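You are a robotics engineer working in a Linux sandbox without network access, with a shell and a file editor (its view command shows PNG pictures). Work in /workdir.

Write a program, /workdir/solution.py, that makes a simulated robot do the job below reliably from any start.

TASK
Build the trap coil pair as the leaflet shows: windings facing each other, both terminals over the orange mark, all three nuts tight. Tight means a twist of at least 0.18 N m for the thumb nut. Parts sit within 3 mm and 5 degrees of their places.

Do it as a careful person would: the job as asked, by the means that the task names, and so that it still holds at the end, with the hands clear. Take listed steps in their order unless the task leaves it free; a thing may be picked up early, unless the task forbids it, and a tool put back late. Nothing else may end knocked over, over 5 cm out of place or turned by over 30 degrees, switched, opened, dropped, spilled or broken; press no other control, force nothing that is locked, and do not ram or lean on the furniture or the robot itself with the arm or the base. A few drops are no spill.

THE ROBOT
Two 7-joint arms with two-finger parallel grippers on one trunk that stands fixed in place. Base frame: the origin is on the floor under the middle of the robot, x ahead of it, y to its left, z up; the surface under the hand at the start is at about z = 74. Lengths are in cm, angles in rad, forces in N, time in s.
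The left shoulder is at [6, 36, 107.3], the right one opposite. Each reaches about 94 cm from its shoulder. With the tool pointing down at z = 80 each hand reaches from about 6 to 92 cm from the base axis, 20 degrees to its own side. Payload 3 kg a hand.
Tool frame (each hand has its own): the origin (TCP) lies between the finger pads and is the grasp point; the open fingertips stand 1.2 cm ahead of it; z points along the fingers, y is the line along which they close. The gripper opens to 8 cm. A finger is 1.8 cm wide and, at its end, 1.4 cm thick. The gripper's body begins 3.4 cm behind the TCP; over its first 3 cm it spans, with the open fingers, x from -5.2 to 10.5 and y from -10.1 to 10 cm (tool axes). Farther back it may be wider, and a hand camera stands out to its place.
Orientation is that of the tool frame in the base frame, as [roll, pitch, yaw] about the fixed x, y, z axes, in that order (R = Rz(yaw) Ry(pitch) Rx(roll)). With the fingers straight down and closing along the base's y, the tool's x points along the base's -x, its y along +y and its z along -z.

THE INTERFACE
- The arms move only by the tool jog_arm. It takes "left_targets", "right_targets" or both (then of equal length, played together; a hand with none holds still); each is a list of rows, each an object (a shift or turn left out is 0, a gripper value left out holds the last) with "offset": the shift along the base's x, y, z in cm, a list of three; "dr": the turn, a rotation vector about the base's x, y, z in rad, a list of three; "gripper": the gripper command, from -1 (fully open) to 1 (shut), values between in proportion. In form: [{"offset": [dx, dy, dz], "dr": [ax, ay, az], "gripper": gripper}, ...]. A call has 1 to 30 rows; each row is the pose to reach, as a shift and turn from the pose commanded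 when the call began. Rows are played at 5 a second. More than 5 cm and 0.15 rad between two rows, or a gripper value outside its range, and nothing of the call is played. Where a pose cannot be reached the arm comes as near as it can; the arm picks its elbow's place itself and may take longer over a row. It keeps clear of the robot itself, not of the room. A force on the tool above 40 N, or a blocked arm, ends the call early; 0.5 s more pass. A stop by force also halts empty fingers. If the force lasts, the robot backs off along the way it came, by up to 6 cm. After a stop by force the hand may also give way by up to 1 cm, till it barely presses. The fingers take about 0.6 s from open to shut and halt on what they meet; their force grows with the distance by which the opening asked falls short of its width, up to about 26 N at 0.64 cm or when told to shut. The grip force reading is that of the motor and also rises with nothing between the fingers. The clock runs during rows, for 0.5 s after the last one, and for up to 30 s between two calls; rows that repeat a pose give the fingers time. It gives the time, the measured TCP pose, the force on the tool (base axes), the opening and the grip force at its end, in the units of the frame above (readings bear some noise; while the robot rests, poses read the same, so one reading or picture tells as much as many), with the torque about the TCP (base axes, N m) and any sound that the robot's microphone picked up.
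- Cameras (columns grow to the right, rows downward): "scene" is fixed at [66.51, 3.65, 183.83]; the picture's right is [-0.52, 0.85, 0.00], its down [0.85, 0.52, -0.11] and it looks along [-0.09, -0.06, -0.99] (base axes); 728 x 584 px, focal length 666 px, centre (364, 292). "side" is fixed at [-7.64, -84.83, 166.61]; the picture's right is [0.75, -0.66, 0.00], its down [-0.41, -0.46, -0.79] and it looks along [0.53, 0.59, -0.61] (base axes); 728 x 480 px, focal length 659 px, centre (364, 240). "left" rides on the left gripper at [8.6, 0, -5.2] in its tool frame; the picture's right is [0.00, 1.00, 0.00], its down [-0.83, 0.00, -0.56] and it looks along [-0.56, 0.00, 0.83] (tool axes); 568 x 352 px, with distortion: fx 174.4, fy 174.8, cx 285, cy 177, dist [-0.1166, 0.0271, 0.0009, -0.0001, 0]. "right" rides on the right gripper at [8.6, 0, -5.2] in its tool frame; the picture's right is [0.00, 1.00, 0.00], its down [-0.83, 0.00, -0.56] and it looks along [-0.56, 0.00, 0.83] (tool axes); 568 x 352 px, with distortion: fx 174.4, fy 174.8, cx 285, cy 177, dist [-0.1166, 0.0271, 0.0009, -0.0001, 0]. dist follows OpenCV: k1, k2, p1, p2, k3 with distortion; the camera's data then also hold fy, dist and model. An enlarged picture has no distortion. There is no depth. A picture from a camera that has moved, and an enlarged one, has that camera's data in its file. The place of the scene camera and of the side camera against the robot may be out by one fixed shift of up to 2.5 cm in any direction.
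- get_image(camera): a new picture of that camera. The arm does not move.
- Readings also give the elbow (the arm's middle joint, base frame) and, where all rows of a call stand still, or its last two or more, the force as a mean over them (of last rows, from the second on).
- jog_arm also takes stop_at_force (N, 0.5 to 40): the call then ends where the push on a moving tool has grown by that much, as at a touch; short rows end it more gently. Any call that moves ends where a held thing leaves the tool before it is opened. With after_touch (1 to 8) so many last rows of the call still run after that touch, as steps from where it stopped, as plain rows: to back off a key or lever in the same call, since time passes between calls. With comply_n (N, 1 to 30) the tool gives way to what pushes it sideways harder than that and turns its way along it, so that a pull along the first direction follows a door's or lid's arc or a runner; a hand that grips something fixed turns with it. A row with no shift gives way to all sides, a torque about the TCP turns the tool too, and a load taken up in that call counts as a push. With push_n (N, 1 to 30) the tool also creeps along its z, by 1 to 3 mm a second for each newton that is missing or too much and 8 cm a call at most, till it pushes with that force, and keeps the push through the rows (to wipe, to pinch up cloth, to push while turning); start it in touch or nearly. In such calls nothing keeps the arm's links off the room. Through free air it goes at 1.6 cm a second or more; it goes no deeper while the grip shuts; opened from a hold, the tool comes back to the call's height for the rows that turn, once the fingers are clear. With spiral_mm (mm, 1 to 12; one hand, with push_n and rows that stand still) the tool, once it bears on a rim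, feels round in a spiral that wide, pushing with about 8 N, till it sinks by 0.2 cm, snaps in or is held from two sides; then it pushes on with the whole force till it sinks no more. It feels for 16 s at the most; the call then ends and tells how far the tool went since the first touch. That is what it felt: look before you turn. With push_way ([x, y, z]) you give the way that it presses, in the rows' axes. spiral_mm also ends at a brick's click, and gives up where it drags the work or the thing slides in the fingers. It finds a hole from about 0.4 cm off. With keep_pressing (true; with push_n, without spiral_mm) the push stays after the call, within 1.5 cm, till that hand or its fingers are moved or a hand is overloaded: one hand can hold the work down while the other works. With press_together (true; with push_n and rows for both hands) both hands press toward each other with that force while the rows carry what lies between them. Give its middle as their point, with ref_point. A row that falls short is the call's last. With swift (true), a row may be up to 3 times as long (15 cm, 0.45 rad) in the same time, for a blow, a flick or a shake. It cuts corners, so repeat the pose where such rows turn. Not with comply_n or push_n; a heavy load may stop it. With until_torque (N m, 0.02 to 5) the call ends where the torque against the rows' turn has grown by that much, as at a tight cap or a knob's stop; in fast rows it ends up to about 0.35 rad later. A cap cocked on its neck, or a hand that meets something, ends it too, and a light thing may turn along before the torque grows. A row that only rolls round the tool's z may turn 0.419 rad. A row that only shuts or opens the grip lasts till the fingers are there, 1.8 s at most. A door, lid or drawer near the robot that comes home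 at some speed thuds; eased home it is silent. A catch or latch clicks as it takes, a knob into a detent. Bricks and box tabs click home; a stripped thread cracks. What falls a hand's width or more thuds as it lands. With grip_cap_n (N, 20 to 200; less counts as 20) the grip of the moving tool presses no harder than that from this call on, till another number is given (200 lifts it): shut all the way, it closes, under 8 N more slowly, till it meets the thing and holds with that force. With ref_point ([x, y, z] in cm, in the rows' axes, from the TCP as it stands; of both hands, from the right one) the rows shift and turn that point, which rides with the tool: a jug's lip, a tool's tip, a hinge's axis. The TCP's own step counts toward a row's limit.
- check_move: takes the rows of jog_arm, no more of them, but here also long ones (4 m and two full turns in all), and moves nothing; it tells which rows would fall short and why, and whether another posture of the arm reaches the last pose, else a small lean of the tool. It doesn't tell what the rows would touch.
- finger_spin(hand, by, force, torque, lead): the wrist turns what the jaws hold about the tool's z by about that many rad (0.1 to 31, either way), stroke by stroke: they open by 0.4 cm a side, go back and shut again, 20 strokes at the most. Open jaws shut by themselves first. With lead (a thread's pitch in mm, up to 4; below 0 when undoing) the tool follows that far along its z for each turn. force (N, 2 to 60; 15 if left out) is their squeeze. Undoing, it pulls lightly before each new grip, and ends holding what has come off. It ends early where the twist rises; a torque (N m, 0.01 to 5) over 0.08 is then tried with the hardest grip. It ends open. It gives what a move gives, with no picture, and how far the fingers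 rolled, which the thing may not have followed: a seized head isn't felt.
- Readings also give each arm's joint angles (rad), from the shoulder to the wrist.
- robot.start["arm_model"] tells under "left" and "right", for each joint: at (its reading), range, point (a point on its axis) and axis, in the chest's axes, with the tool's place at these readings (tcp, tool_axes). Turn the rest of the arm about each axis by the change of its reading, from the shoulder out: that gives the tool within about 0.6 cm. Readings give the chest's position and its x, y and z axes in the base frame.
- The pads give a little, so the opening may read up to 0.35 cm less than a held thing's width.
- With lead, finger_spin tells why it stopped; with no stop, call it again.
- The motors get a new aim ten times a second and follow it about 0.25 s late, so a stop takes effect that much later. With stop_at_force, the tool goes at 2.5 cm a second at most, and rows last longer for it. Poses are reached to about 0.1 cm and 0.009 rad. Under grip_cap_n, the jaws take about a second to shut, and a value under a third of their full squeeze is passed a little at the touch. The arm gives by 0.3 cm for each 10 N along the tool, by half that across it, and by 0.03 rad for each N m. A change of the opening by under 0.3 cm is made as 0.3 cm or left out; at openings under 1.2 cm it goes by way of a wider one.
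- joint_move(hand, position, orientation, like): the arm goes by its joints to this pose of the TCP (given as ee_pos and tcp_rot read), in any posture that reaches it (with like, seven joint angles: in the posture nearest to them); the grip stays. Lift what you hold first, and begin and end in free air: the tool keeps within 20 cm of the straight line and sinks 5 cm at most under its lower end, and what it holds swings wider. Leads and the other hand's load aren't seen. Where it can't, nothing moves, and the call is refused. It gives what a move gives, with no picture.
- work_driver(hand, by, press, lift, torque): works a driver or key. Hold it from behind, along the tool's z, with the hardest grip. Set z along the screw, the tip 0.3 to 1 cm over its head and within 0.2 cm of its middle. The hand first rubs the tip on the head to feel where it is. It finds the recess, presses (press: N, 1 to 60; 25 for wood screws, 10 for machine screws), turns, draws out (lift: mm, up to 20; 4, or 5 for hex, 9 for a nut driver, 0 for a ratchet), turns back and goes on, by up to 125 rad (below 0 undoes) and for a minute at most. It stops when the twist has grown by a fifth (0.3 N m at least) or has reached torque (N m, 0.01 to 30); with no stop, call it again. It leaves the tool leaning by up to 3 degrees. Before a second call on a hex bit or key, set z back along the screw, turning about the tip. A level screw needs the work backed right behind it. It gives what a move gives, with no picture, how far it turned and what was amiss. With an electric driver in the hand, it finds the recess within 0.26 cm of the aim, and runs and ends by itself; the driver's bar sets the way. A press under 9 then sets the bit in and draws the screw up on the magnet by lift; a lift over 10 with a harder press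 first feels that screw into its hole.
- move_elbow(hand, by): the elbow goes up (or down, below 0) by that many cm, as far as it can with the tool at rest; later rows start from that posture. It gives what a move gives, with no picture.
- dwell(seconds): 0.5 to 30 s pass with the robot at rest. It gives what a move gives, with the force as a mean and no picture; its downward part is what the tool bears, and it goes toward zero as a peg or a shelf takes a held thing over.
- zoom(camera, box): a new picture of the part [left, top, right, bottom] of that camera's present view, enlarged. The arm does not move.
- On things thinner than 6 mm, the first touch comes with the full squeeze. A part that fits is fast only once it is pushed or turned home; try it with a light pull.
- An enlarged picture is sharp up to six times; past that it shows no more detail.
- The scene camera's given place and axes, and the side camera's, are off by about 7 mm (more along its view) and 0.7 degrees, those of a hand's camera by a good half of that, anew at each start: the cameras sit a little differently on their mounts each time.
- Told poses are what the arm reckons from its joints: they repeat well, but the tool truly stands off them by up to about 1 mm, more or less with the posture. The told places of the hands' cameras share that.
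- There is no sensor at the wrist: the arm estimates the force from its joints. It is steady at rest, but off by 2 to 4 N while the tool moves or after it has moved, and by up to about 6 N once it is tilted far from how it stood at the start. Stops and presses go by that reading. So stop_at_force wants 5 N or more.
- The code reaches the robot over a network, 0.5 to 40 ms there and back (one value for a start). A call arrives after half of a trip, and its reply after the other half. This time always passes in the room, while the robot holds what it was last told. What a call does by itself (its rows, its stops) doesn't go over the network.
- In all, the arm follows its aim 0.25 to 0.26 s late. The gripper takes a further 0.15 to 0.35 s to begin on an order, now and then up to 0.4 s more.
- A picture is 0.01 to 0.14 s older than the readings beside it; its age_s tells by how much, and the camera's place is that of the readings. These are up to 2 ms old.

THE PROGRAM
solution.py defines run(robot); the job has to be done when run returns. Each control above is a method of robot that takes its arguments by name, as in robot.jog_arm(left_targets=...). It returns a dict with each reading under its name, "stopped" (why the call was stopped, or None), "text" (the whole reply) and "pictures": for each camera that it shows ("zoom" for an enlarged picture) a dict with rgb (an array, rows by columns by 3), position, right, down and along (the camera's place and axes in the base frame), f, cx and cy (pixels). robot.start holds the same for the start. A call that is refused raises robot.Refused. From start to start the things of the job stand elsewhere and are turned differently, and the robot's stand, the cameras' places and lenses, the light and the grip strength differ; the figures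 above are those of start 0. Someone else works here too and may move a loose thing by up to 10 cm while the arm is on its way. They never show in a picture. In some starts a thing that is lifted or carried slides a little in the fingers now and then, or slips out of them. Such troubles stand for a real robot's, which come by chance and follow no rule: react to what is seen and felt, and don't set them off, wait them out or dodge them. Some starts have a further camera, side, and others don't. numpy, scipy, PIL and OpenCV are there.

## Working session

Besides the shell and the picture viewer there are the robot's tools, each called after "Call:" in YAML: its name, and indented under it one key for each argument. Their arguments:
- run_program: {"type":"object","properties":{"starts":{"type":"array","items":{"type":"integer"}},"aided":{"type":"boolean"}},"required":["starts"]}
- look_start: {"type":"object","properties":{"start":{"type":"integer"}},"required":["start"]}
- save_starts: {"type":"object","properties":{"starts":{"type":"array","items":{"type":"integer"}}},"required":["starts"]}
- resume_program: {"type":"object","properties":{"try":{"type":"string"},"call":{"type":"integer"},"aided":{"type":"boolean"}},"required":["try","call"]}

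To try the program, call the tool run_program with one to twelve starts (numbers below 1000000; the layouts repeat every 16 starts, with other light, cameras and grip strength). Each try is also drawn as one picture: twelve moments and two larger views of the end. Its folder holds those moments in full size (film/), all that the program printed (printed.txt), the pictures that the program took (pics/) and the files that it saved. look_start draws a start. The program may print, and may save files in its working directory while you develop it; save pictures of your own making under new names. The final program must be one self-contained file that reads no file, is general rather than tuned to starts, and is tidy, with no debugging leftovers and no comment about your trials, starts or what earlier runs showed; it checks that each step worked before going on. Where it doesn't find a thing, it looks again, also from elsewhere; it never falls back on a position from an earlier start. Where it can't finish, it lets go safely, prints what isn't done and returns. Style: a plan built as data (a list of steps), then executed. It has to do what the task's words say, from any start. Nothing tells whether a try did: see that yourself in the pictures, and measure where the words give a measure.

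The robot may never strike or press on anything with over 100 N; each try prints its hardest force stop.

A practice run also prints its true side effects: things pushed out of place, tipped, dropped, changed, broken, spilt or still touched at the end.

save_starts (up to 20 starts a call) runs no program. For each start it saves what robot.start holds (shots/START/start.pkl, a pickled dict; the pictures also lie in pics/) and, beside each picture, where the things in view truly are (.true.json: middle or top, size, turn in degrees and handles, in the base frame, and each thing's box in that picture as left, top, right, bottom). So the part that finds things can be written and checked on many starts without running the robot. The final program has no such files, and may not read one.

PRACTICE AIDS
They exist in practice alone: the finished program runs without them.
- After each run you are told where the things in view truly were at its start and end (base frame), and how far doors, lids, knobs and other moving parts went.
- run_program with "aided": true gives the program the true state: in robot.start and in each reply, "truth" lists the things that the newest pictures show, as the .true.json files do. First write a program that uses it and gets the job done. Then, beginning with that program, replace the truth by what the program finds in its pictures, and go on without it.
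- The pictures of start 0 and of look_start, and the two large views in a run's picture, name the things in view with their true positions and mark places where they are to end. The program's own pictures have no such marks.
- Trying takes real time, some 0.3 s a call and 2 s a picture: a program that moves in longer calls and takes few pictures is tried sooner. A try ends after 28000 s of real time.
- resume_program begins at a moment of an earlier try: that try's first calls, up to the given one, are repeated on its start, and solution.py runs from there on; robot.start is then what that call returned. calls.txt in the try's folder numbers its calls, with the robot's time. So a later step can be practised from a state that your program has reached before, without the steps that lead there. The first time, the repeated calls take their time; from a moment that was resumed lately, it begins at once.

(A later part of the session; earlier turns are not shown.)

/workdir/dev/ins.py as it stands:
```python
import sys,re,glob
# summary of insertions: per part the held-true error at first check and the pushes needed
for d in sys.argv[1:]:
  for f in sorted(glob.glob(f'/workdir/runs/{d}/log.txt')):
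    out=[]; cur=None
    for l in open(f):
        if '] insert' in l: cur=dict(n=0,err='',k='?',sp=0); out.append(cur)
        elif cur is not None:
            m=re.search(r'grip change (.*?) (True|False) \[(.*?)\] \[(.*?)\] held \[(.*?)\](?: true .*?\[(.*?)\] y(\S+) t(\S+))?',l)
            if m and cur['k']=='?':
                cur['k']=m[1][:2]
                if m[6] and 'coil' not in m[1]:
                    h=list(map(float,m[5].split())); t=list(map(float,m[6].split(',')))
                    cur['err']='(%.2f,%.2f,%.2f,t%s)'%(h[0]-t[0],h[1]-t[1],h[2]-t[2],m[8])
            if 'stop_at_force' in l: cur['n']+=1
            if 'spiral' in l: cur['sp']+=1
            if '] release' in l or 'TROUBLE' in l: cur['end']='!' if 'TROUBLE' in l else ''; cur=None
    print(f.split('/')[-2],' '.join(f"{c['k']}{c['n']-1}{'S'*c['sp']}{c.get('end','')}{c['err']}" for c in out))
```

Call:
run_program:
  starts: [0,1,2,13,5,3]
  aided: true

```text
start 0: the program ran to its end; ended at 1465 s after 733 calls; force stops 0; side effects: none; picture: runs/017_start0/film.png
truly, at the start (base frame, cm): coil base middle [56.6, -2.9, 79.2], turned -101.0 degrees; trap coil middle [52.1, 23.1, 74.9], turned 139.0 degrees; science cell middle [43.4, 0.1, 76.8], turned 53.0 degrees; trap coil middle [52.4, -22.1, 74.9], turned 85.0 degrees; coil spacer middle [67.6, 24.4, 77.9], turned -90.0 degrees; coil spacer middle [67.6, 19.6, 77.9], turned -90.0 degrees; coil spacer middle [67.5, 14.8, 77.9], turned -90.0 degrees; thumb nut middle [65.1, -29.2, 74.7], turned 28.0 degrees; thumb nut middle [81.3, -30.1, 74.7], turned -62.0 degrees; thumb nut middle [68.9, -10.4, 74.7], turned 52.0 degrees; spacer stand middle [67.6, 19.6, 75.1], turned -90.0 degrees; green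 plug middle [58.1, 35.2, 74.6], turned -90.0 degrees; green plug middle [58.1, 41.8, 74.6], turned -90.0 degrees; green patch lead middle [47.1, 38.5, 74.3]; coil leaflet middle [84.0, -3.6, 87.3], turned -96.0 degrees; red plug middle [58.1, 49.2, 74.6], turned -90.0 degrees
truly, at the end (base frame, cm): coil base middle [56.4, -2.9, 79.2], turned -100.0 degrees; trap coil middle [56.3, -2.9, 76.4], turned -100.0 degrees; science cell middle [55.9, -2.8, 77.7], turned -100.0 degrees; trap coil middle [56.4, -2.9, 81.8], turned 80.0 degrees; coil spacer middle [62.0, -3.9, 79.1], turned -121.0 degrees; coil spacer middle [53.8, 3.0, 79.1], turned -129.0 degrees; coil spacer middle [51.8, -7.5, 79.1], turned -68.0 degrees; thumb nut middle [53.8, 3.0, 83.4], turned 32.0 degrees; thumb nut middle [62.0, -4.0, 83.4], turned -21.0 degrees; thumb nut middle [51.9, -7.6, 83.4], turned 58.0 degrees; red patch lead middle [47.1, 52.5, 74.3]; green patch lead middle [47.1, 38.5, 74.3]; red plug middle [58.1, 49.2, 74.6], turned -90.0 degrees; red plug middle [58.1, 55.8, 74.6], turned -90.0 degrees; green plug middle [58.1, 41.8, 74.6], turned -90.0 degrees; green plug middle [58.1, 35.2, 74.6], turned -90.0 degrees
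put on the lower coil: the lower coil is not where it was
put on spacer 3: the spacer slipped out of the left hand
The coil pair is built.

start 1: the program ran to its end; ended at 1517 s after 999 calls; force stops 0; side effects: none; picture: runs/017_start1/film.png
truly, at the start (base frame, cm): coil base middle [72.1, -8.3, 79.2], turned -79.0 degrees; trap coil middle [65.1, 17.2, 74.9], turned -102.0 degrees; science cell middle [80.5, -25.0, 76.8], turned 114.0 degrees; trap coil middle [61.7, -28.7, 74.9], turned 80.0 degrees; coil spacer middle [80.8, 16.4, 77.9], turned -64.0 degrees; coil spacer middle [83.0, 12.1, 77.9], turned -64.0 degrees; coil spacer middle [85.1, 7.8, 77.9], turned -64.0 degrees; thumb nut middle [86.0, -10.1, 74.7], turned -113.0 degrees; thumb nut middle [72.0, 5.7, 74.7], turned 37.0 degrees; thumb nut middle [55.6, -9.9, 74.7], turned 24.0 degrees; green patch lead middle [62.1, 33.5, 74.3]; green plug middle [73.1, 30.2, 74.6], turned -90.0 degrees
truly, at the end (base frame, cm): coil base middle [72.1, -8.3, 79.2], turned -79.0 degrees; trap coil middle [72.1, -8.3, 76.4], turned -79.0 degrees; science cell middle [71.6, -8.4, 77.7], turned -169.0 degrees; trap coil middle [72.1, -8.3, 81.8], turned 101.0 degrees; coil spacer middle [69.5, -14.2, 79.1], turned -87.0 degrees; coil spacer middle [67.5, -3.7, 79.1], turned -107.0 degrees; coil spacer middle [77.6, -7.2, 79.1], turned -80.0 degrees; thumb nut middle [77.7, -7.2, 83.4], turned 174.0 degrees; thumb nut middle [67.5, -3.7, 83.4], turned 88.0 degrees; thumb nut middle [69.6, -14.2, 83.4], turned 3.0 degrees; red patch lead middle [62.1, 47.5, 74.3]; green patch lead middle [62.1, 33.5, 74.3]; red plug middle [73.1, 50.8, 74.6], turned -90.0 degrees; red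 plug middle [73.1, 44.2, 74.6], turned -90.0 degrees
put on the cell: the cell slipped out of the right hand
The coil pair is built.

start 2: the program ran to its end; ended at 1473 s after 705 calls; force stops 0; side effects: none; picture: runs/017_start2/film.png
truly, at the start (base frame, cm): coil base middle [55.1, -4.8, 79.2], turned -94.0 degrees; trap coil middle [54.0, 18.3, 74.9], turned -45.0 degrees; science cell middle [38.7, -8.8, 76.8], turned -121.0 degrees; trap coil middle [53.2, -27.0, 74.9], turned 84.0 degrees; coil spacer middle [72.6, 9.9, 77.9], turned -90.0 degrees; coil spacer middle [72.6, 5.1, 77.9], turned -90.0 degrees; coil spacer middle [72.6, 0.3, 77.9], turned -90.0 degrees; thumb nut middle [67.0, -15.9, 74.7], turned -175.0 degrees; thumb nut middle [66.4, 4.8, 74.7], turned -159.0 degrees; thumb nut middle [68.7, -21.2, 74.7], turned 18.0 degrees; green plug middle [58.1, 30.2, 74.6], turned -90.0 degrees; green plug middle [58.1, 36.8, 74.6], turned -90.0 degrees; green patch lead middle [47.1, 33.5, 74.3]; coil leaflet middle [89.7, -13.3, 87.3], turned -98.0 degrees; red plug middle [58.1, 44.2, 74.6], turned -90.0 degrees; spacer stand middle [72.6, 5.1, 75.1], turned -90.0 degrees
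truly, at the end (base frame, cm): coil base middle [55.1, -5.0, 79.2], turned -93.0 degrees; trap coil middle [55.1, -5.0, 76.4], turned -93.0 degrees; science cell middle [54.6, -5.0, 77.7], turned -3.0 degrees; trap coil middle [55.1, -5.0, 81.8], turned 87.0 degrees; coil spacer middle [60.7, -5.3, 79.1], turned -92.0 degrees; coil spacer middle [51.8, 0.6, 79.1], turned -92.0 degrees; coil spacer middle [51.1, -10.2, 79.1], turned -107.0 degrees; thumb nut middle [51.8, 0.5, 83.4], turned 162.0 degrees; thumb nut middle [51.1, -10.2, 83.4], turned -65.0 degrees; thumb nut middle [60.7, -5.4, 83.4], turned 15.0 degrees; red patch lead middle [47.1, 47.5, 74.3]; red plug middle [58.1, 50.8, 74.6], turned -90.0 degrees; red plug middle [58.1, 44.2, 74.6], turned -90.0 degrees; green patch lead middle [47.1, 33.5, 74.3]; green plug middle [58.1, 36.8, 74.6], turned -90.0 degrees; green plug middle [58.1, 30.2, 74.6], turned -90.0 degrees
The coil pair is built.

start 13: the program ran to its end; ended at 1452 s after 807 calls; force stops 0; side effects: none; picture: runs/017_start13/film.png
truly, at the start (base frame, cm): coil base middle [58.7, -5.6, 79.2], turned 88.0 degrees; trap coil middle [66.3, 21.9, 74.9], turned -168.0 degrees; science cell middle [54.9, 8.8, 76.8], turned -38.0 degrees; trap coil middle [65.0, -22.0, 74.9], turned 85.0 degrees; coil spacer middle [78.9, 18.5, 77.9], turned -76.0 degrees; coil spacer middle [80.0, 13.8, 77.9], turned -76.0 degrees; coil spacer middle [81.2, 9.1, 77.9], turned -76.0 degrees; thumb nut middle [78.7, -28.0, 74.7], turned 119.0 degrees; thumb nut middle [76.7, -2.5, 74.7], turned -7.0 degrees; thumb nut middle [70.6, -6.5, 74.7], turned 165.0 degrees; green patch lead middle [57.1, 38.5, 74.3]; green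 plug middle [68.1, 35.2, 74.6], turned -90.0 degrees; green plug middle [68.1, 41.8, 74.6], turned -90.0 degrees; red patch lead middle [57.1, 52.5, 74.3]
truly, at the end (base frame, cm): coil base middle [58.8, -5.6, 79.2], turned 88.0 degrees; trap coil middle [58.7, -5.6, 76.4], turned 88.0 degrees; science cell middle [59.2, -5.6, 77.7], turned -2.0 degrees; trap coil middle [58.7, -5.6, 81.8], turned -92.0 degrees; coil spacer middle [62.5, -0.3, 79.1], turned -92.0 degrees; coil spacer middle [62.2, -11.1, 79.1], turned -120.0 degrees; coil spacer middle [53.1, -5.4, 79.1], turned -129.0 degrees; thumb nut middle [53.1, -5.4, 83.4], turned 91.0 degrees; thumb nut middle [62.2, -11.1, 83.4], turned 32.0 degrees; thumb nut middle [62.5, -0.3, 83.4], turned -120.0 degrees; red patch lead middle [57.1, 52.5, 74.3]; green patch lead middle [57.1, 38.5, 74.3]; red plug middle [68.1, 49.2, 74.6], turned -90.0 degrees; red plug middle [68.1, 55.8, 74.6], turned -90.0 degrees; green plug middle [68.1, 41.8, 74.6], turned -90.0 degrees; green plug middle [68.1, 35.2, 74.6], turned -90.0 degrees
put on the cell: the cell slipped out of the left hand
put on nut 3: the nut slipped out of the right hand
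put on nut 3: the nut does not sit right in the right hand
making safe: the nut slipped out of the right hand
The coil pair is built.

start 5: the program ran to its end; ended at 1522 s after 767 calls; force stops 0; side effects: none; picture: runs/017_start5/film.png
truly, at the start (base frame, cm): coil base middle [68.2, -8.2, 79.2], turned 29.0 degrees; trap coil middle [57.7, 17.7, 74.9], turned -49.0 degrees; science cell middle [52.6, -33.3, 76.8], turned -76.0 degrees; trap coil middle [64.6, -28.6, 74.9], turned 76.0 degrees; coil spacer middle [79.7, 16.0, 77.9], turned -96.0 degrees; coil spacer middle [79.2, 11.2, 77.9], turned -96.0 degrees; coil spacer middle [78.7, 6.4, 77.9], turned -96.0 degrees; thumb nut middle [76.7, -28.5, 74.7], turned 136.0 degrees; thumb nut middle [80.0, -22.9, 74.7], turned -121.0 degrees; thumb nut middle [77.2, -34.8, 74.7], turned 141.0 degrees; green plug middle [63.1, 30.2, 74.6], turned -90.0 degrees; spacer stand middle [79.2, 11.2, 75.1], turned -96.0 degrees; green patch lead middle [52.1, 33.5, 74.3]; green plug middle [63.1, 36.8, 74.6], turned -90.0 degrees; red plug middle [63.1, 44.2, 74.6], turned -90.0 degrees
truly, at the end (base frame, cm): coil base middle [67.9, -8.2, 79.2], turned 30.0 degrees; trap coil middle [67.9, -8.2, 76.4], turned 30.0 degrees; science cell middle [68.2, -8.6, 77.7], turned 30.0 degrees; trap coil middle [68.0, -8.2, 81.8], turned -150.0 degrees; coil spacer middle [65.1, -3.3, 79.1], turned -120.0 degrees; coil spacer middle [65.1, -14.0, 79.1], turned -88.0 degrees; coil spacer middle [74.4, -8.7, 79.1], turned -90.0 degrees; thumb nut middle [65.1, -14.0, 83.4], turned 27.0 degrees; thumb nut middle [65.1, -3.3, 83.4], turned -112.0 degrees; thumb nut middle [74.4, -8.6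, 83.4], turned 142.0 degrees; red patch lead middle [52.1, 47.5, 74.3]; green patch lead middle [52.1, 33.5, 74.3]; red plug middle [63.1, 50.8, 74.6], turned -90.0 degrees; red plug middle [63.1, 44.2, 74.6], turned -90.0 degrees; green plug middle [63.1, 36.8, 74.6], turned -90.0 degrees; green plug middle [63.1, 30.2, 74.6], turned -90.0 degrees
put on the cell: the cell finds nothing to rest on
put on nut 1: the nut finds nothing to rest on
put on nut 2: the nut is not where it was
The coil pair is built.

start 3: the program ran to its end; ended at 1575 s after 738 calls; force stops 0; side effects: none; picture: runs/017_start3/film.png
truly, at the start (base frame, cm): coil base middle [54.2, -6.8, 79.2], turned -7.0 degrees; trap coil middle [54.9, 14.4, 74.9], turned -63.0 degrees; science cell middle [65.7, -18.8, 76.8], turned -111.0 degrees; trap coil middle [54.5, -26.9, 74.9], turned 84.0 degrees; coil spacer middle [71.7, 15.5, 77.9], turned -109.0 degrees; coil spacer middle [70.1, 11.0, 77.9], turned -109.0 degrees; coil spacer middle [68.5, 6.5, 77.9], turned -109.0 degrees; thumb nut middle [67.7, -24.3, 74.7], turned -133.0 degrees; thumb nut middle [72.3, -4.7, 74.7], turned 107.0 degrees; thumb nut middle [39.0, -27.0, 74.7], turned -33.0 degrees; green plug middle [58.1, 30.2, 74.6], turned -90.0 degrees; green plug middle [58.1, 36.8, 74.6], turned -90.0 degrees; green patch lead middle [47.1, 33.5, 74.3]; red plug middle [58.1, 44.2, 74.6], turned -90.0 degrees; spacer stand middle [70.1, 11.0, 75.1], turned -109.0 degrees; red patch lead middle [47.1, 47.5, 74.3]
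truly, at the end (base frame, cm): coil base middle [54.2, -6.8, 79.2], turned -6.0 degrees; trap coil middle [54.2, -6.8, 76.4], turned -6.0 degrees; science cell middle [54.2, -7.3, 77.7], turned -96.0 degrees; trap coil middle [54.2, -6.8, 81.8], turned 174.0 degrees; coil spacer middle [54.8, -1.1, 79.1], turned -119.0 degrees; coil spacer middle [48.5, -9.9, 79.1], turned -135.0 degrees; coil spacer middle [59.2, -10.9, 79.1], turned -110.0 degrees; thumb nut middle [48.5, -9.9, 83.4], turned -112.0 degrees; thumb nut middle [54.8, -1.1, 83.4], turned -175.0 degrees; thumb nut middle [59.2, -10.9, 83.4], turned -87.0 degrees; red patch lead middle [47.1, 47.5, 74.3]; red plug middle [58.1, 50.8, 74.6], turned -90.0 degrees; red plug middle [58.1, 44.2, 74.6], turned -90.0 degrees; green patch lead middle [47.1, 33.5, 74.3]; green plug middle [58.1, 36.8, 74.6], turned -90.0 degrees; green plug middle [58.1, 30.2, 74.6], turned -90.0 degrees
The coil pair is built.
```

```bash
cd /workdir && rm -rf parts_v2_backup && cp -r parts parts_017; python dev/ins.py '017*'; grep -E "tighten|'by'|height nut" runs/017_start3/log.txt | sed -E "s/\{'hand.*'torque': ([0-9.]{3,4}).*'lead': 1.0\}/T\1/; s/the twist at the wrist rose to the torque asked for/ROSE/" | cut -c1-270 | sed -n 4,40p
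```

```text
017_start0 lo2 ce1(-0.07,-0.03,-0.04,t0) sp3S(0.00,0.13,0.46,t1) sp2(0.01,-0.05,0.02,t0) ?-1! sp2(-0.01,-0.05,-0.01,t0) up1 nu1(-0.12,0.41,0.07,t0) nu1(-0.06,0.37,-0.03,t0) nu2(0.01,0.27,-0.06,t1)
017_start1 lo3 ?-1! ce1(0.03,0.04,-0.02,t1) sp3(-0.06,0.06,0.06,t0) sp2(0.00,0.05,0.01,t1) sp2(-0.06,-0.02,-0.05,t0) up1 nu1(-0.09,0.13,-0.06,t1) nu1(-0.02,-0.05,-0.06,t0) nu2(0.12,0.04,-0.08,t2)
017_start13 lo3 ce1(-0.05,0.01,0.04,t0) sp3S(-0.08,-0.10,0.03,t0) sp2(-0.03,-0.05,0.09,t1) sp3(-0.03,-0.16,-0.05,t0) up3 nu1(0.03,0.22,-0.08,t1) nu1(0.04,0.10,-0.06,t1) ?-1! nu1(0.04,0.10,-0.02,t1)
017_start2 lo2 ce1(0.06,-0.10,-0.08,t0) sp2(0.05,-0.02,0.00,t1) sp3(0.16,0.00,0.00,t0) sp2(0.00,-0.19,-0.02,t1) up2 nu3S(0.00,-0.24,-0.05,t0) nu1(-0.03,-0.14,-0.01,t0) nu2(-0.01,-0.07,-0.02,t0)
017_start3 lo2 ce3S(0.17,0.26,-0.04,t1) sp2(-0.11,0.05,-0.06,t1) sp2(-0.08,0.14,0.02,t0) sp2(-0.24,0.00,0.01,t0) up3S nu3S(0.16,0.19,-0.04,t1) nu1(0.26,0.10,0.04,t0) nu1(0.22,0.07,-0.05,t1)
017_start5 lo2 ce3S!(0.07,0.16,-0.06,t1) ce1(0.19,0.22,-0.02,t1) sp2(-0.05,0.07,0.01,t1) sp2(-0.10,0.06,-0.01,t1) sp2(-0.09,0.01,-0.03,t0) up3S nu3S!(0.10,0.19,-0.06,t1) nu1(0.29,0.06,-0.08,t1) nu1(0.16,0.02,0.00,t0) nu1(0.15,0.14,0.00,t0)
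[529] == tighten nut 1
[543]   height nut 0.6 [48.4, -9.8, 84.0]y-95.0t0 [54.8, -1.2, 84.0]y-157.0t0 [59.1, -11.0, 84.0]y-70.0t0
[559]    l 0 T0.3 [54.82, -1.2, 84.63] [-3.14, -0.001, -0.051] F [-0.2, -0.3, 1.0] Tz -0.03 op 3.92  ['fingers rolled: 3.491', 'strokes: 2'] [-0.014, 0.656, 0.7, 1.946, -0.611, 0.761, -2.15] [48.5, -9.8, 84.0]y-95.0t0 [54.8, -1.1, 83.9]y4.0t0 [59.1, -11.0, 84.0]y-69.0t0
[577]    l 0 T0.3 [54.82, -1.17, 84.68] [3.14, -0.004, -0.052] F [0.8, 0.5, 1.4] Tz -0.05 op 3.86  ['fingers rolled: 3.491', 'strokes: 2'] [-0.01, 0.651, 0.693, 1.95, -0.6, 0.752, -2.157] [48.5, -9.8, 84.0]y-95.0t0 [54.8, -1.1, 83.9]y164.0t0 [59.1, -11.0, 84.0]y-69.0t0
[594]    l 0 T0.3 [54.83, -1.18, 84.55] [-3.14, 0.0, -0.047] F [0.6, 1.0, 2.2] Tz -0.02 op 3.92  ['fingers rolled: 3.491', 'strokes: 2'] [-0.002, 0.651, 0.684, 1.946, -0.593, 0.756, -2.157] [48.5, -9.8, 84.0]y-95.0t0 [54.8, -1.1, 83.8]y-36.0t0 [59.1, -11.0, 84.0]y-69.0t
[612]    l 0 T0.3 [54.79, -1.15, 84.56] [-3.141, 0.0, -0.054] F [-1.2, 0.2, 2.0] Tz 0.0 op 3.92  ['fingers rolled: 3.491', 'strokes: 2'] [0.002, 0.649, 0.681, 1.948, -0.59, 0.752, -2.168] [48.5, -9.8, 84.0]y-95.0t0 [54.8, -1.1, 83.8]y124.0t0 [59.1, -10.9, 84.0]y-69.0t0
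[628]    l 0 T0.3 [54.81, -1.18, 84.51] [-3.14, 0.007, -0.047] F [0.2, -0.3, 0.9] Tz 0.14 op 3.86  ['fingers rolled: 3.491', 'strokes: 2'] [0.005, 0.651, 0.677, 1.943, -0.581, 0.759, -2.168] [48.5, -9.8, 84.0]y-95.0t0 [54.8, -1.1, 83.7]y-76.0t0 [59.1, -10.9, 84.0]y-69.0
[647]    l 0 T0.3 [54.78, -1.12, 84.34] [-3.14, 0.002, -0.052] F [1.4, -1.0, 1.3] Tz -0.1 op 3.92  ['fingers rolled: 3.491', 'strokes: 2'] [0.007, 0.651, 0.674, 1.946, -0.59, 0.75, -2.166] [48.5, -9.8, 84.0]y-95.0t0 [54.8, -1.1, 83.7]y83.0t0 [59.2, -10.9, 84.0]y-69.0t0
[663]    l 0 T0.3 [54.82, -1.13, 84.38] [-3.138, 0.005, -0.054] F [-1.2, 0.1, 2.0] Tz -0.04 op 3.92  ['fingers rolled: 3.491', 'strokes: 2'] [0.009, 0.653, 0.672, 1.943, -0.585, 0.757, -2.171] [48.5, -9.8, 84.0]y-94.0t0 [54.8, -1.1, 83.6]y-116.0t0 [59.2, -10.9, 84.0]y-6
[682]    l 0 T0.3 [54.85, -1.13, 84.37] [-3.142, 0.004, -0.051] F [0.7, -0.4, 1.4] Tz 0.07 op 3.86  ['fingers rolled: 3.491', 'strokes: 2'] [0.007, 0.651, 0.672, 1.944, -0.583, 0.75, -2.169] [48.5, -9.8, 84.0]y-94.0t0 [54.8, -1.1, 83.5]y43.0t0 [59.2, -10.9, 84.0]y-69.0t
[701]    l 0 T0.3 [54.83, -1.13, 84.23] [-3.14, -0.007, -0.054] F [0.3, 0.6, 1.9] Tz -0.02 op 3.92  ['fingers rolled: 3.491', 'strokes: 2'] [0.012, 0.649, 0.667, 1.95, -0.595, 0.74, -2.162] [48.5, -9.8, 84.0]y-94.0t0 [54.8, -1.1, 83.5]y-156.0t0 [59.2, -10.9, 84.0]y-69.0
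[720]    l 0 T0.3 [54.8, -1.12, 84.18] [3.141, 0.007, -0.049] F [-0.5, -0.6, 4.2] Tz 0.04 op 3.89  ['fingers rolled: 3.491', 'strokes: 2'] [0.009, 0.656, 0.672, 1.944, -0.583, 0.75, -2.169] [48.5, -9.8, 84.0]y-94.0t0 [54.8, -1.1, 83.4]y5.0t0 [59.2, -10.9, 84.0]y-69.0t0
[750]    l 0 T0.3 [54.72, -1.12, 84.16] [-3.14, 0.002, 0.555] F [-1.0, 1.1, 1.9] Tz 0.01 op 3.92  ['fingers rolled: 3.491', 'strokes: 3'] [0.105, 0.611, 0.565, 1.958, -0.489, 0.714, -1.62] [48.5, -9.8, 84.0]y-94.0t0 [54.8, -1.1, 83.4]y-174.0t0 [59.2, -10.9, 84.0]y-69.0t
[766]    l 0 T0.3 [54.73, -1.11, 84.12] [-3.141, 0.005, -0.049] F [1.4, -2.0, 2.5] Tz 0.13 op 3.89  ['fingers rolled: 3.491', 'strokes: 2'] [0.007, 0.654, 0.672, 1.948, -0.586, 0.747, -2.166] [48.5, -9.8, 84.0]y-94.0t0 [54.8, -1.1, 83.4]y-174.0t0 [59.2, -10.9, 84.0]y-69
[787]    l 0 T0.3 [54.72, -1.14, 84.13] [-3.141, 0.004, -0.051] F [-0.4, -1.8, 2.4] Tz -0.15 op 3.89  ['fingers rolled: 3.491', 'strokes: 2'] [0.009, 0.654, 0.67, 1.948, -0.586, 0.747, -2.166] [48.5, -9.8, 84.0]y-94.0t0 [54.8, -1.1, 83.4]y-175.0t0 [59.2, -10.9, 84.0]y-6
[796]   height nut -0.01 [48.5, -9.8, 84.0]y-94.0t0 [54.8, -1.1, 83.4]y-175.0t0 [59.2, -10.9, 84.0]y-69.0t0
[814]    l 0 T0.27 [54.69, -1.08, 84.09] [-3.14, 0.0, -0.035] F [0.3, -0.8, 1.8] Tz 0.0 op 3.92  ['fingers rolled: 3.491', 'strokes: 2'] [-0.005, 0.66, 0.684, 1.95, -0.607, 0.749, -2.136] [48.5, -9.8, 84.0]y-94.0t0 [54.8, -1.0, 83.4]y-175.0t0 [59.2, -10.8, 84.0]y-69.0t0
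[849]    l 0 T0.27 [54.75, -1.12, 84.07] [3.138, -0.002, 2.4] F [-0.2, -0.2, 1.0] Tz -0.02 op 3.86 ROSE ['fingers rolled: 1.065', 'strokes: 4'] [0.415, 0.538, 0.239, 1.974, -0.208, 0.654, 0.047] [48.5, -9.8, 84.0]y-94.0t0 [54.8, -1.0, 83.4]y-176.0t0 [59.2, -10.8, 84.0]y
[854]   height nut -0.01 [48.5, -9.8, 84.0]y-94.0t0 [54.8, -1.0, 83.4]y-176.0t0 [59.2, -10.8, 84.0]y-69.0t0
[854] == tighten nut 2
[873]   height nut 0.64 [48.5, -9.8, 84.0]y-94.0t0 [54.8, -1.0, 83.4]y-176.0t0 [59.2, -10.8, 84.0]y-69.0t0
[891]    r 0 T0.3 [48.48, -9.75, 84.68] [3.138, 0.002, 2.725] F [-0.2, -3.1, 0.5] Tz 0.1 op 3.94  ['fingers rolled: 3.491', 'strokes: 2'] [0.831, 0.271, -0.26, 2.402, 0.152, 0.478, 0.862] [48.5, -9.8, 83.9]y66.0t0 [54.8, -1.0, 83.4]y-176.0t0 [59.2, -10.8, 84.0]y-69.0t0
[909]    r 0 T0.3 [48.48, -9.74, 84.61] [-3.141, 0.004, 2.717] F [-0.2, 0.0, 0.7] Tz -0.04 op 3.86  ['fingers rolled: 3.491', 'strokes: 2'] [0.642, 0.264, -0.082, 2.403, 0.04, 0.473, 0.949] [48.5, -9.8, 83.9]y-131.0t0 [54.8, -1.0, 83.4]y-176.0t0 [59.2, -10.8, 84.0]y-69.
[928]    r 0 T0.3 [48.58, -9.77, 84.57] [-3.14, -0.001, 2.721] F [-0.9, 0.2, 0.0] Tz -0.01 op 3.89  ['fingers rolled: 3.491', 'strokes: 2'] [0.536, 0.265, 0.016, 2.4, -0.007, 0.478, 0.979] [48.5, -9.8, 83.8]y28.0t0 [54.8, -1.0, 83.4]y-175.0t0 [59.2, -10.8, 84.0]y-69.0t0
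[947]    r 0 T0.3 [48.51, -9.8, 84.51] [3.14, -0.007, 2.719] F [0.0, -2.2, 0.7] Tz 0.03 op 3.92  ['fingers rolled: 3.491', 'strokes: 2'] [0.513, 0.267, 0.037, 2.398, -0.005, 0.478, 0.976] [48.5, -9.8, 83.8]y-172.0t0 [54.8, -1.1, 83.4]y-175.0t0 [59.2, -10.8, 84.0]y-69.0t
[965]    r 0 T0.3 [48.5, -9.79, 84.5] [-3.14, 0.003, 2.721] F [-1.2, 0.7, -0.1] Tz 0.1 op 3.86  ['fingers rolled: 3.491', 'strokes: 2'] [0.506, 0.267, 0.044, 2.402, -0.035, 0.471, 1.0] [48.5, -9.8, 83.7]y-11.0t0 [54.8, -1.1, 83.4]y-175.0t0 [59.2, -10.8, 84.0]y-69.0t0
[982]    r 0 T0.3 [48.38, -9.73, 84.41] [3.138, 0.007, 2.728] F [1.4, -1.0, 1.3] Tz -0.01 op 3.89  ['fingers rolled: 3.491', 'strokes: 2'] [0.499, 0.265, 0.052, 2.409, -0.038, 0.461, 0.997] [48.5, -9.8, 83.7]y149.0t0 [54.8, -1.1, 83.4]y-175.0t0 [59.2, -10.8, 84.0]y-69.0
[1000]    r 0 T0.3 [48.45, -9.76, 84.35] [-3.14, 0.002, 2.718] F [-1.2, -1.2, -0.3] Tz 0.13 op 3.92  ['fingers rolled: 3.491', 'strokes: 2'] [0.492, 0.271, 0.058, 2.402, -0.038, 0.471, 1.005] [48.5, -9.8, 83.6]y-52.0t0 [54.8, -1.1, 83.4]y-175.0t0 [59.2, -10.8, 84.0]y-69
[1016]    r 0 T0.3 [48.46, -9.77, 84.3] [-3.138, -0.003, 2.717] F [1.8, -0.9, 0.9] Tz 0.09 op 3.86  ['fingers rolled: 3.491', 'strokes: 2'] [0.485, 0.272, 0.065, 2.4, -0.037, 0.475, 1.002] [48.5, -9.8, 83.5]y109.0t0 [54.8, -1.1, 83.4]y-175.0t0 [59.2, -10.8, 84.0]y-69.0t
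[1035]    r 0 T0.3 [48.53, -9.81, 84.27] [-3.138, -0.004, 2.728] F [0.5, -0.8, 0.1] Tz 0.02 op 3.89  ['fingers rolled: 3.491', 'strokes: 2'] [0.476, 0.274, 0.07, 2.396, -0.038, 0.476, 0.993] [48.5, -9.8, 83.5]y-91.0t0 [54.8, -1.1, 83.4]y-175.0t0 [59.2, -10.8, 84.0]y-68.
[1051]    r 0 T0.3 [48.47, -9.81, 84.22] [-3.141, -0.003, 2.721] F [0.3, 0.8, -0.6] Tz -0.06 op 3.92  ['fingers rolled: 3.491', 'strokes: 2'] [0.473, 0.274, 0.075, 2.4, -0.038, 0.471, 0.998] [48.5, -9.8, 83.4]y69.0t0 [54.7, -1.1, 83.4]y-175.0t0 [59.2, -10.8, 84.0]y-68.0
[1080]    r 0 T0.3 [48.5, -9.83, 84.19] [-3.141, -0.007, -3.004] F [-0.5, -1.2, -0.2] Tz 0.07 op 3.92  ['fingers rolled: 3.491', 'strokes: 3'] [0.372, 0.279, 0.168, 2.396, -0.096, 0.478, 0.482] [48.5, -9.8, 83.4]y-109.0t0 [54.7, -1.1, 83.4]y-175.0t0 [59.2, -10.8, 84.0]y
[1100]    r 0 T0.3 [48.42, -9.81, 84.14] [-3.141, 0.003, 2.721] F [-1.0, -0.6, -0.3] Tz 0.04 op 3.94  ['fingers rolled: 3.491', 'strokes: 2'] [0.473, 0.274, 0.075, 2.405, -0.051, 0.463, 1.012] [48.5, -9.8, 83.4]y-110.0t0 [54.7, -1.1, 83.4]y-175.0t0 [59.2, -10.8, 84.0]y-
[1122]    r 0 T0.3 [48.49, -9.84, 84.14] [-3.136, -0.002, 2.719] F [0.8, -2.6, -1.5] Tz 0.06 op 3.92  ['fingers rolled: 3.491', 'strokes: 2'] [0.466, 0.276, 0.08, 2.398, -0.051, 0.475, 1.011] [48.5, -9.8, 83.4]y-110.0t0 [54.7, -1.1, 83.4]y-175.0t0 [59.2, -10.8, 84.0]y-6
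[1149]    r 0 T0.3 [48.46, -9.75, 84.13] [3.136, -0.007, 2.659] F [0.6, -0.3, 0.2] Tz 0.03 op 3.92  ['fingers rolled: 3.491', 'strokes: 3'] [0.475, 0.276, 0.073, 2.402, -0.024, 0.463, 1.049] [48.5, -9.8, 83.4]y-111.0t0 [54.7, -1.1, 83.4]y-175.0t0 [59.2, -10.8, 84.0]y-68
[1159]   height nut 0.03 [48.5, -9.8, 83.4]y-111.0t0 [54.7, -1.1, 83.4]y-175.0t0 [59.2, -10.8, 84.0]y-68.0t0
[1179]    r 0 T0.27 [48.58, -9.86, 84.18] [3.142, -0.002, -0.143] F [0.8, -0.3, 1.2] Tz 0.11 op 3.86 ROSE ['fingers rolled: 0.035', 'strokes: 2'] [0.054, 0.311, 0.463, 2.393, -0.298, 0.487, -2.234] [48.5, -9.8, 83.4]y-111.0t0 [54.7, -1.1, 83.4]y-175.0t0 [59.2, -10.8, 84
```

View /workdir/runs/017_start13/film.png

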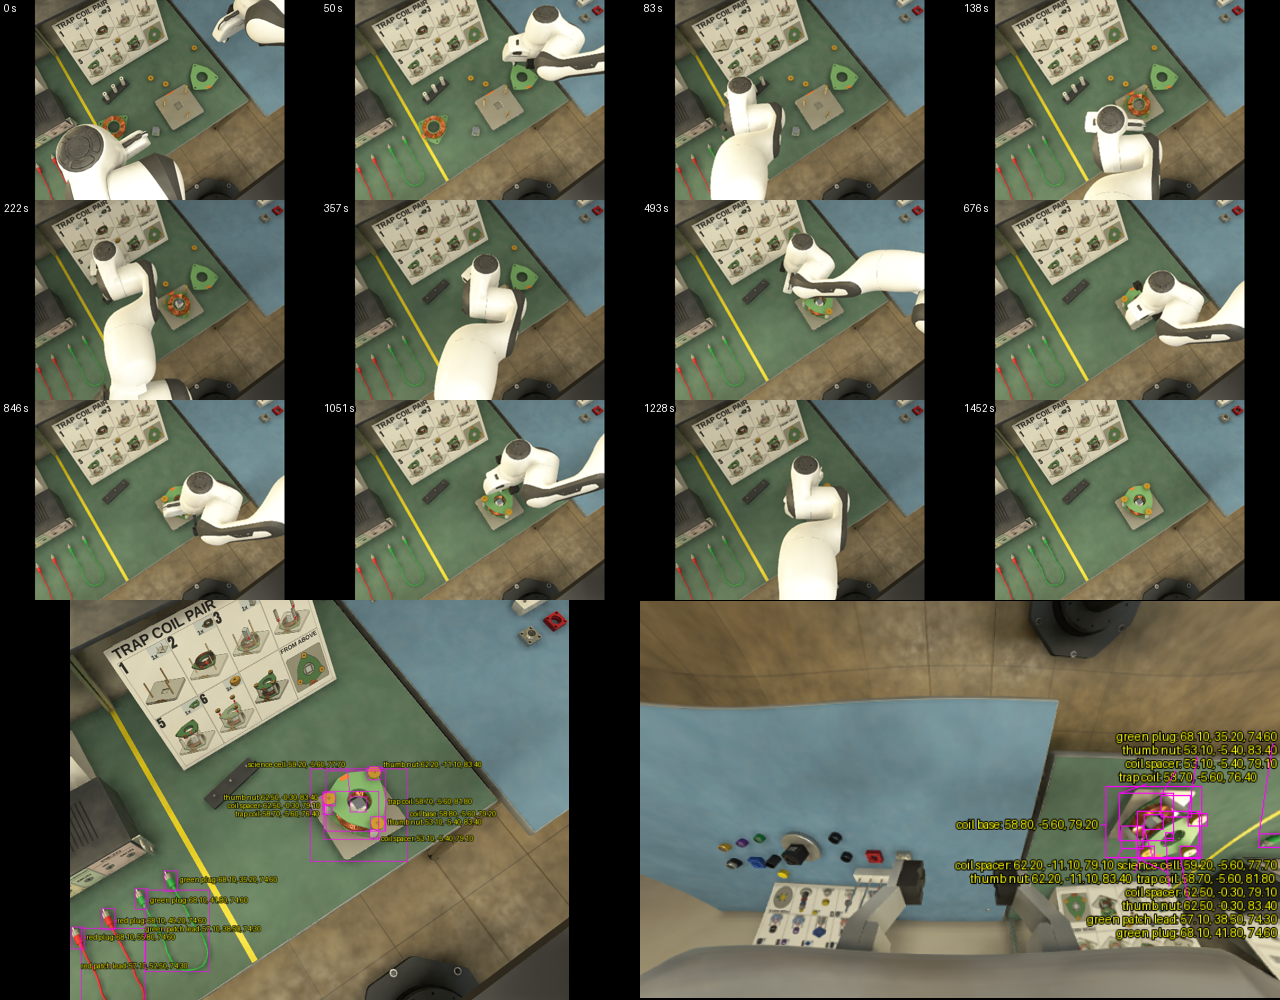

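```bash
cd /workdir && wc -l parts/*.py && ls dev runs
```

```text
   76 parts/00_head.py
  223 parts/10_shapes.py
  320 parts/20_vision.py
  103 parts/30_kinds.py
  189 parts/40_robot.py
  219 parts/50_bench.py
  406 parts/60_job.py
   51 parts/70_plan.py
 1587 total
dev:
build.sh
dv.py
exp1.py
exp2.py
geo0.py
hook.py
ins.py
last.py
lib0.py
mont.py
t1.py
t10.py
t11.py
t12.py
t13.py
t14.py
t15.py
t16.py
t17.py
t18.py
t2.py
t3.py
t4.py
t5.py
t6.py
t7.py
t8.py
t9.py

runs:
002_start0
003_start0
004_start0
005_start0
006_start0
007_start0
008_start1
008_start10
008_start19
008_start28
008_start5
008_start9
010_start0
010_start1
010_start12
011_start1
012_start0
012_start12
012_start2
012_start7
013_start0
013_start1
013_start11
013_start13
013_start2
013_start7
014_start7
015_start7
016_start0
016_start1
016_start11
016_start12
016_start13
016_start2
016_start5
016_start7
017_start0
017_start1
017_start13
017_start2
017_start3
017_start5
```

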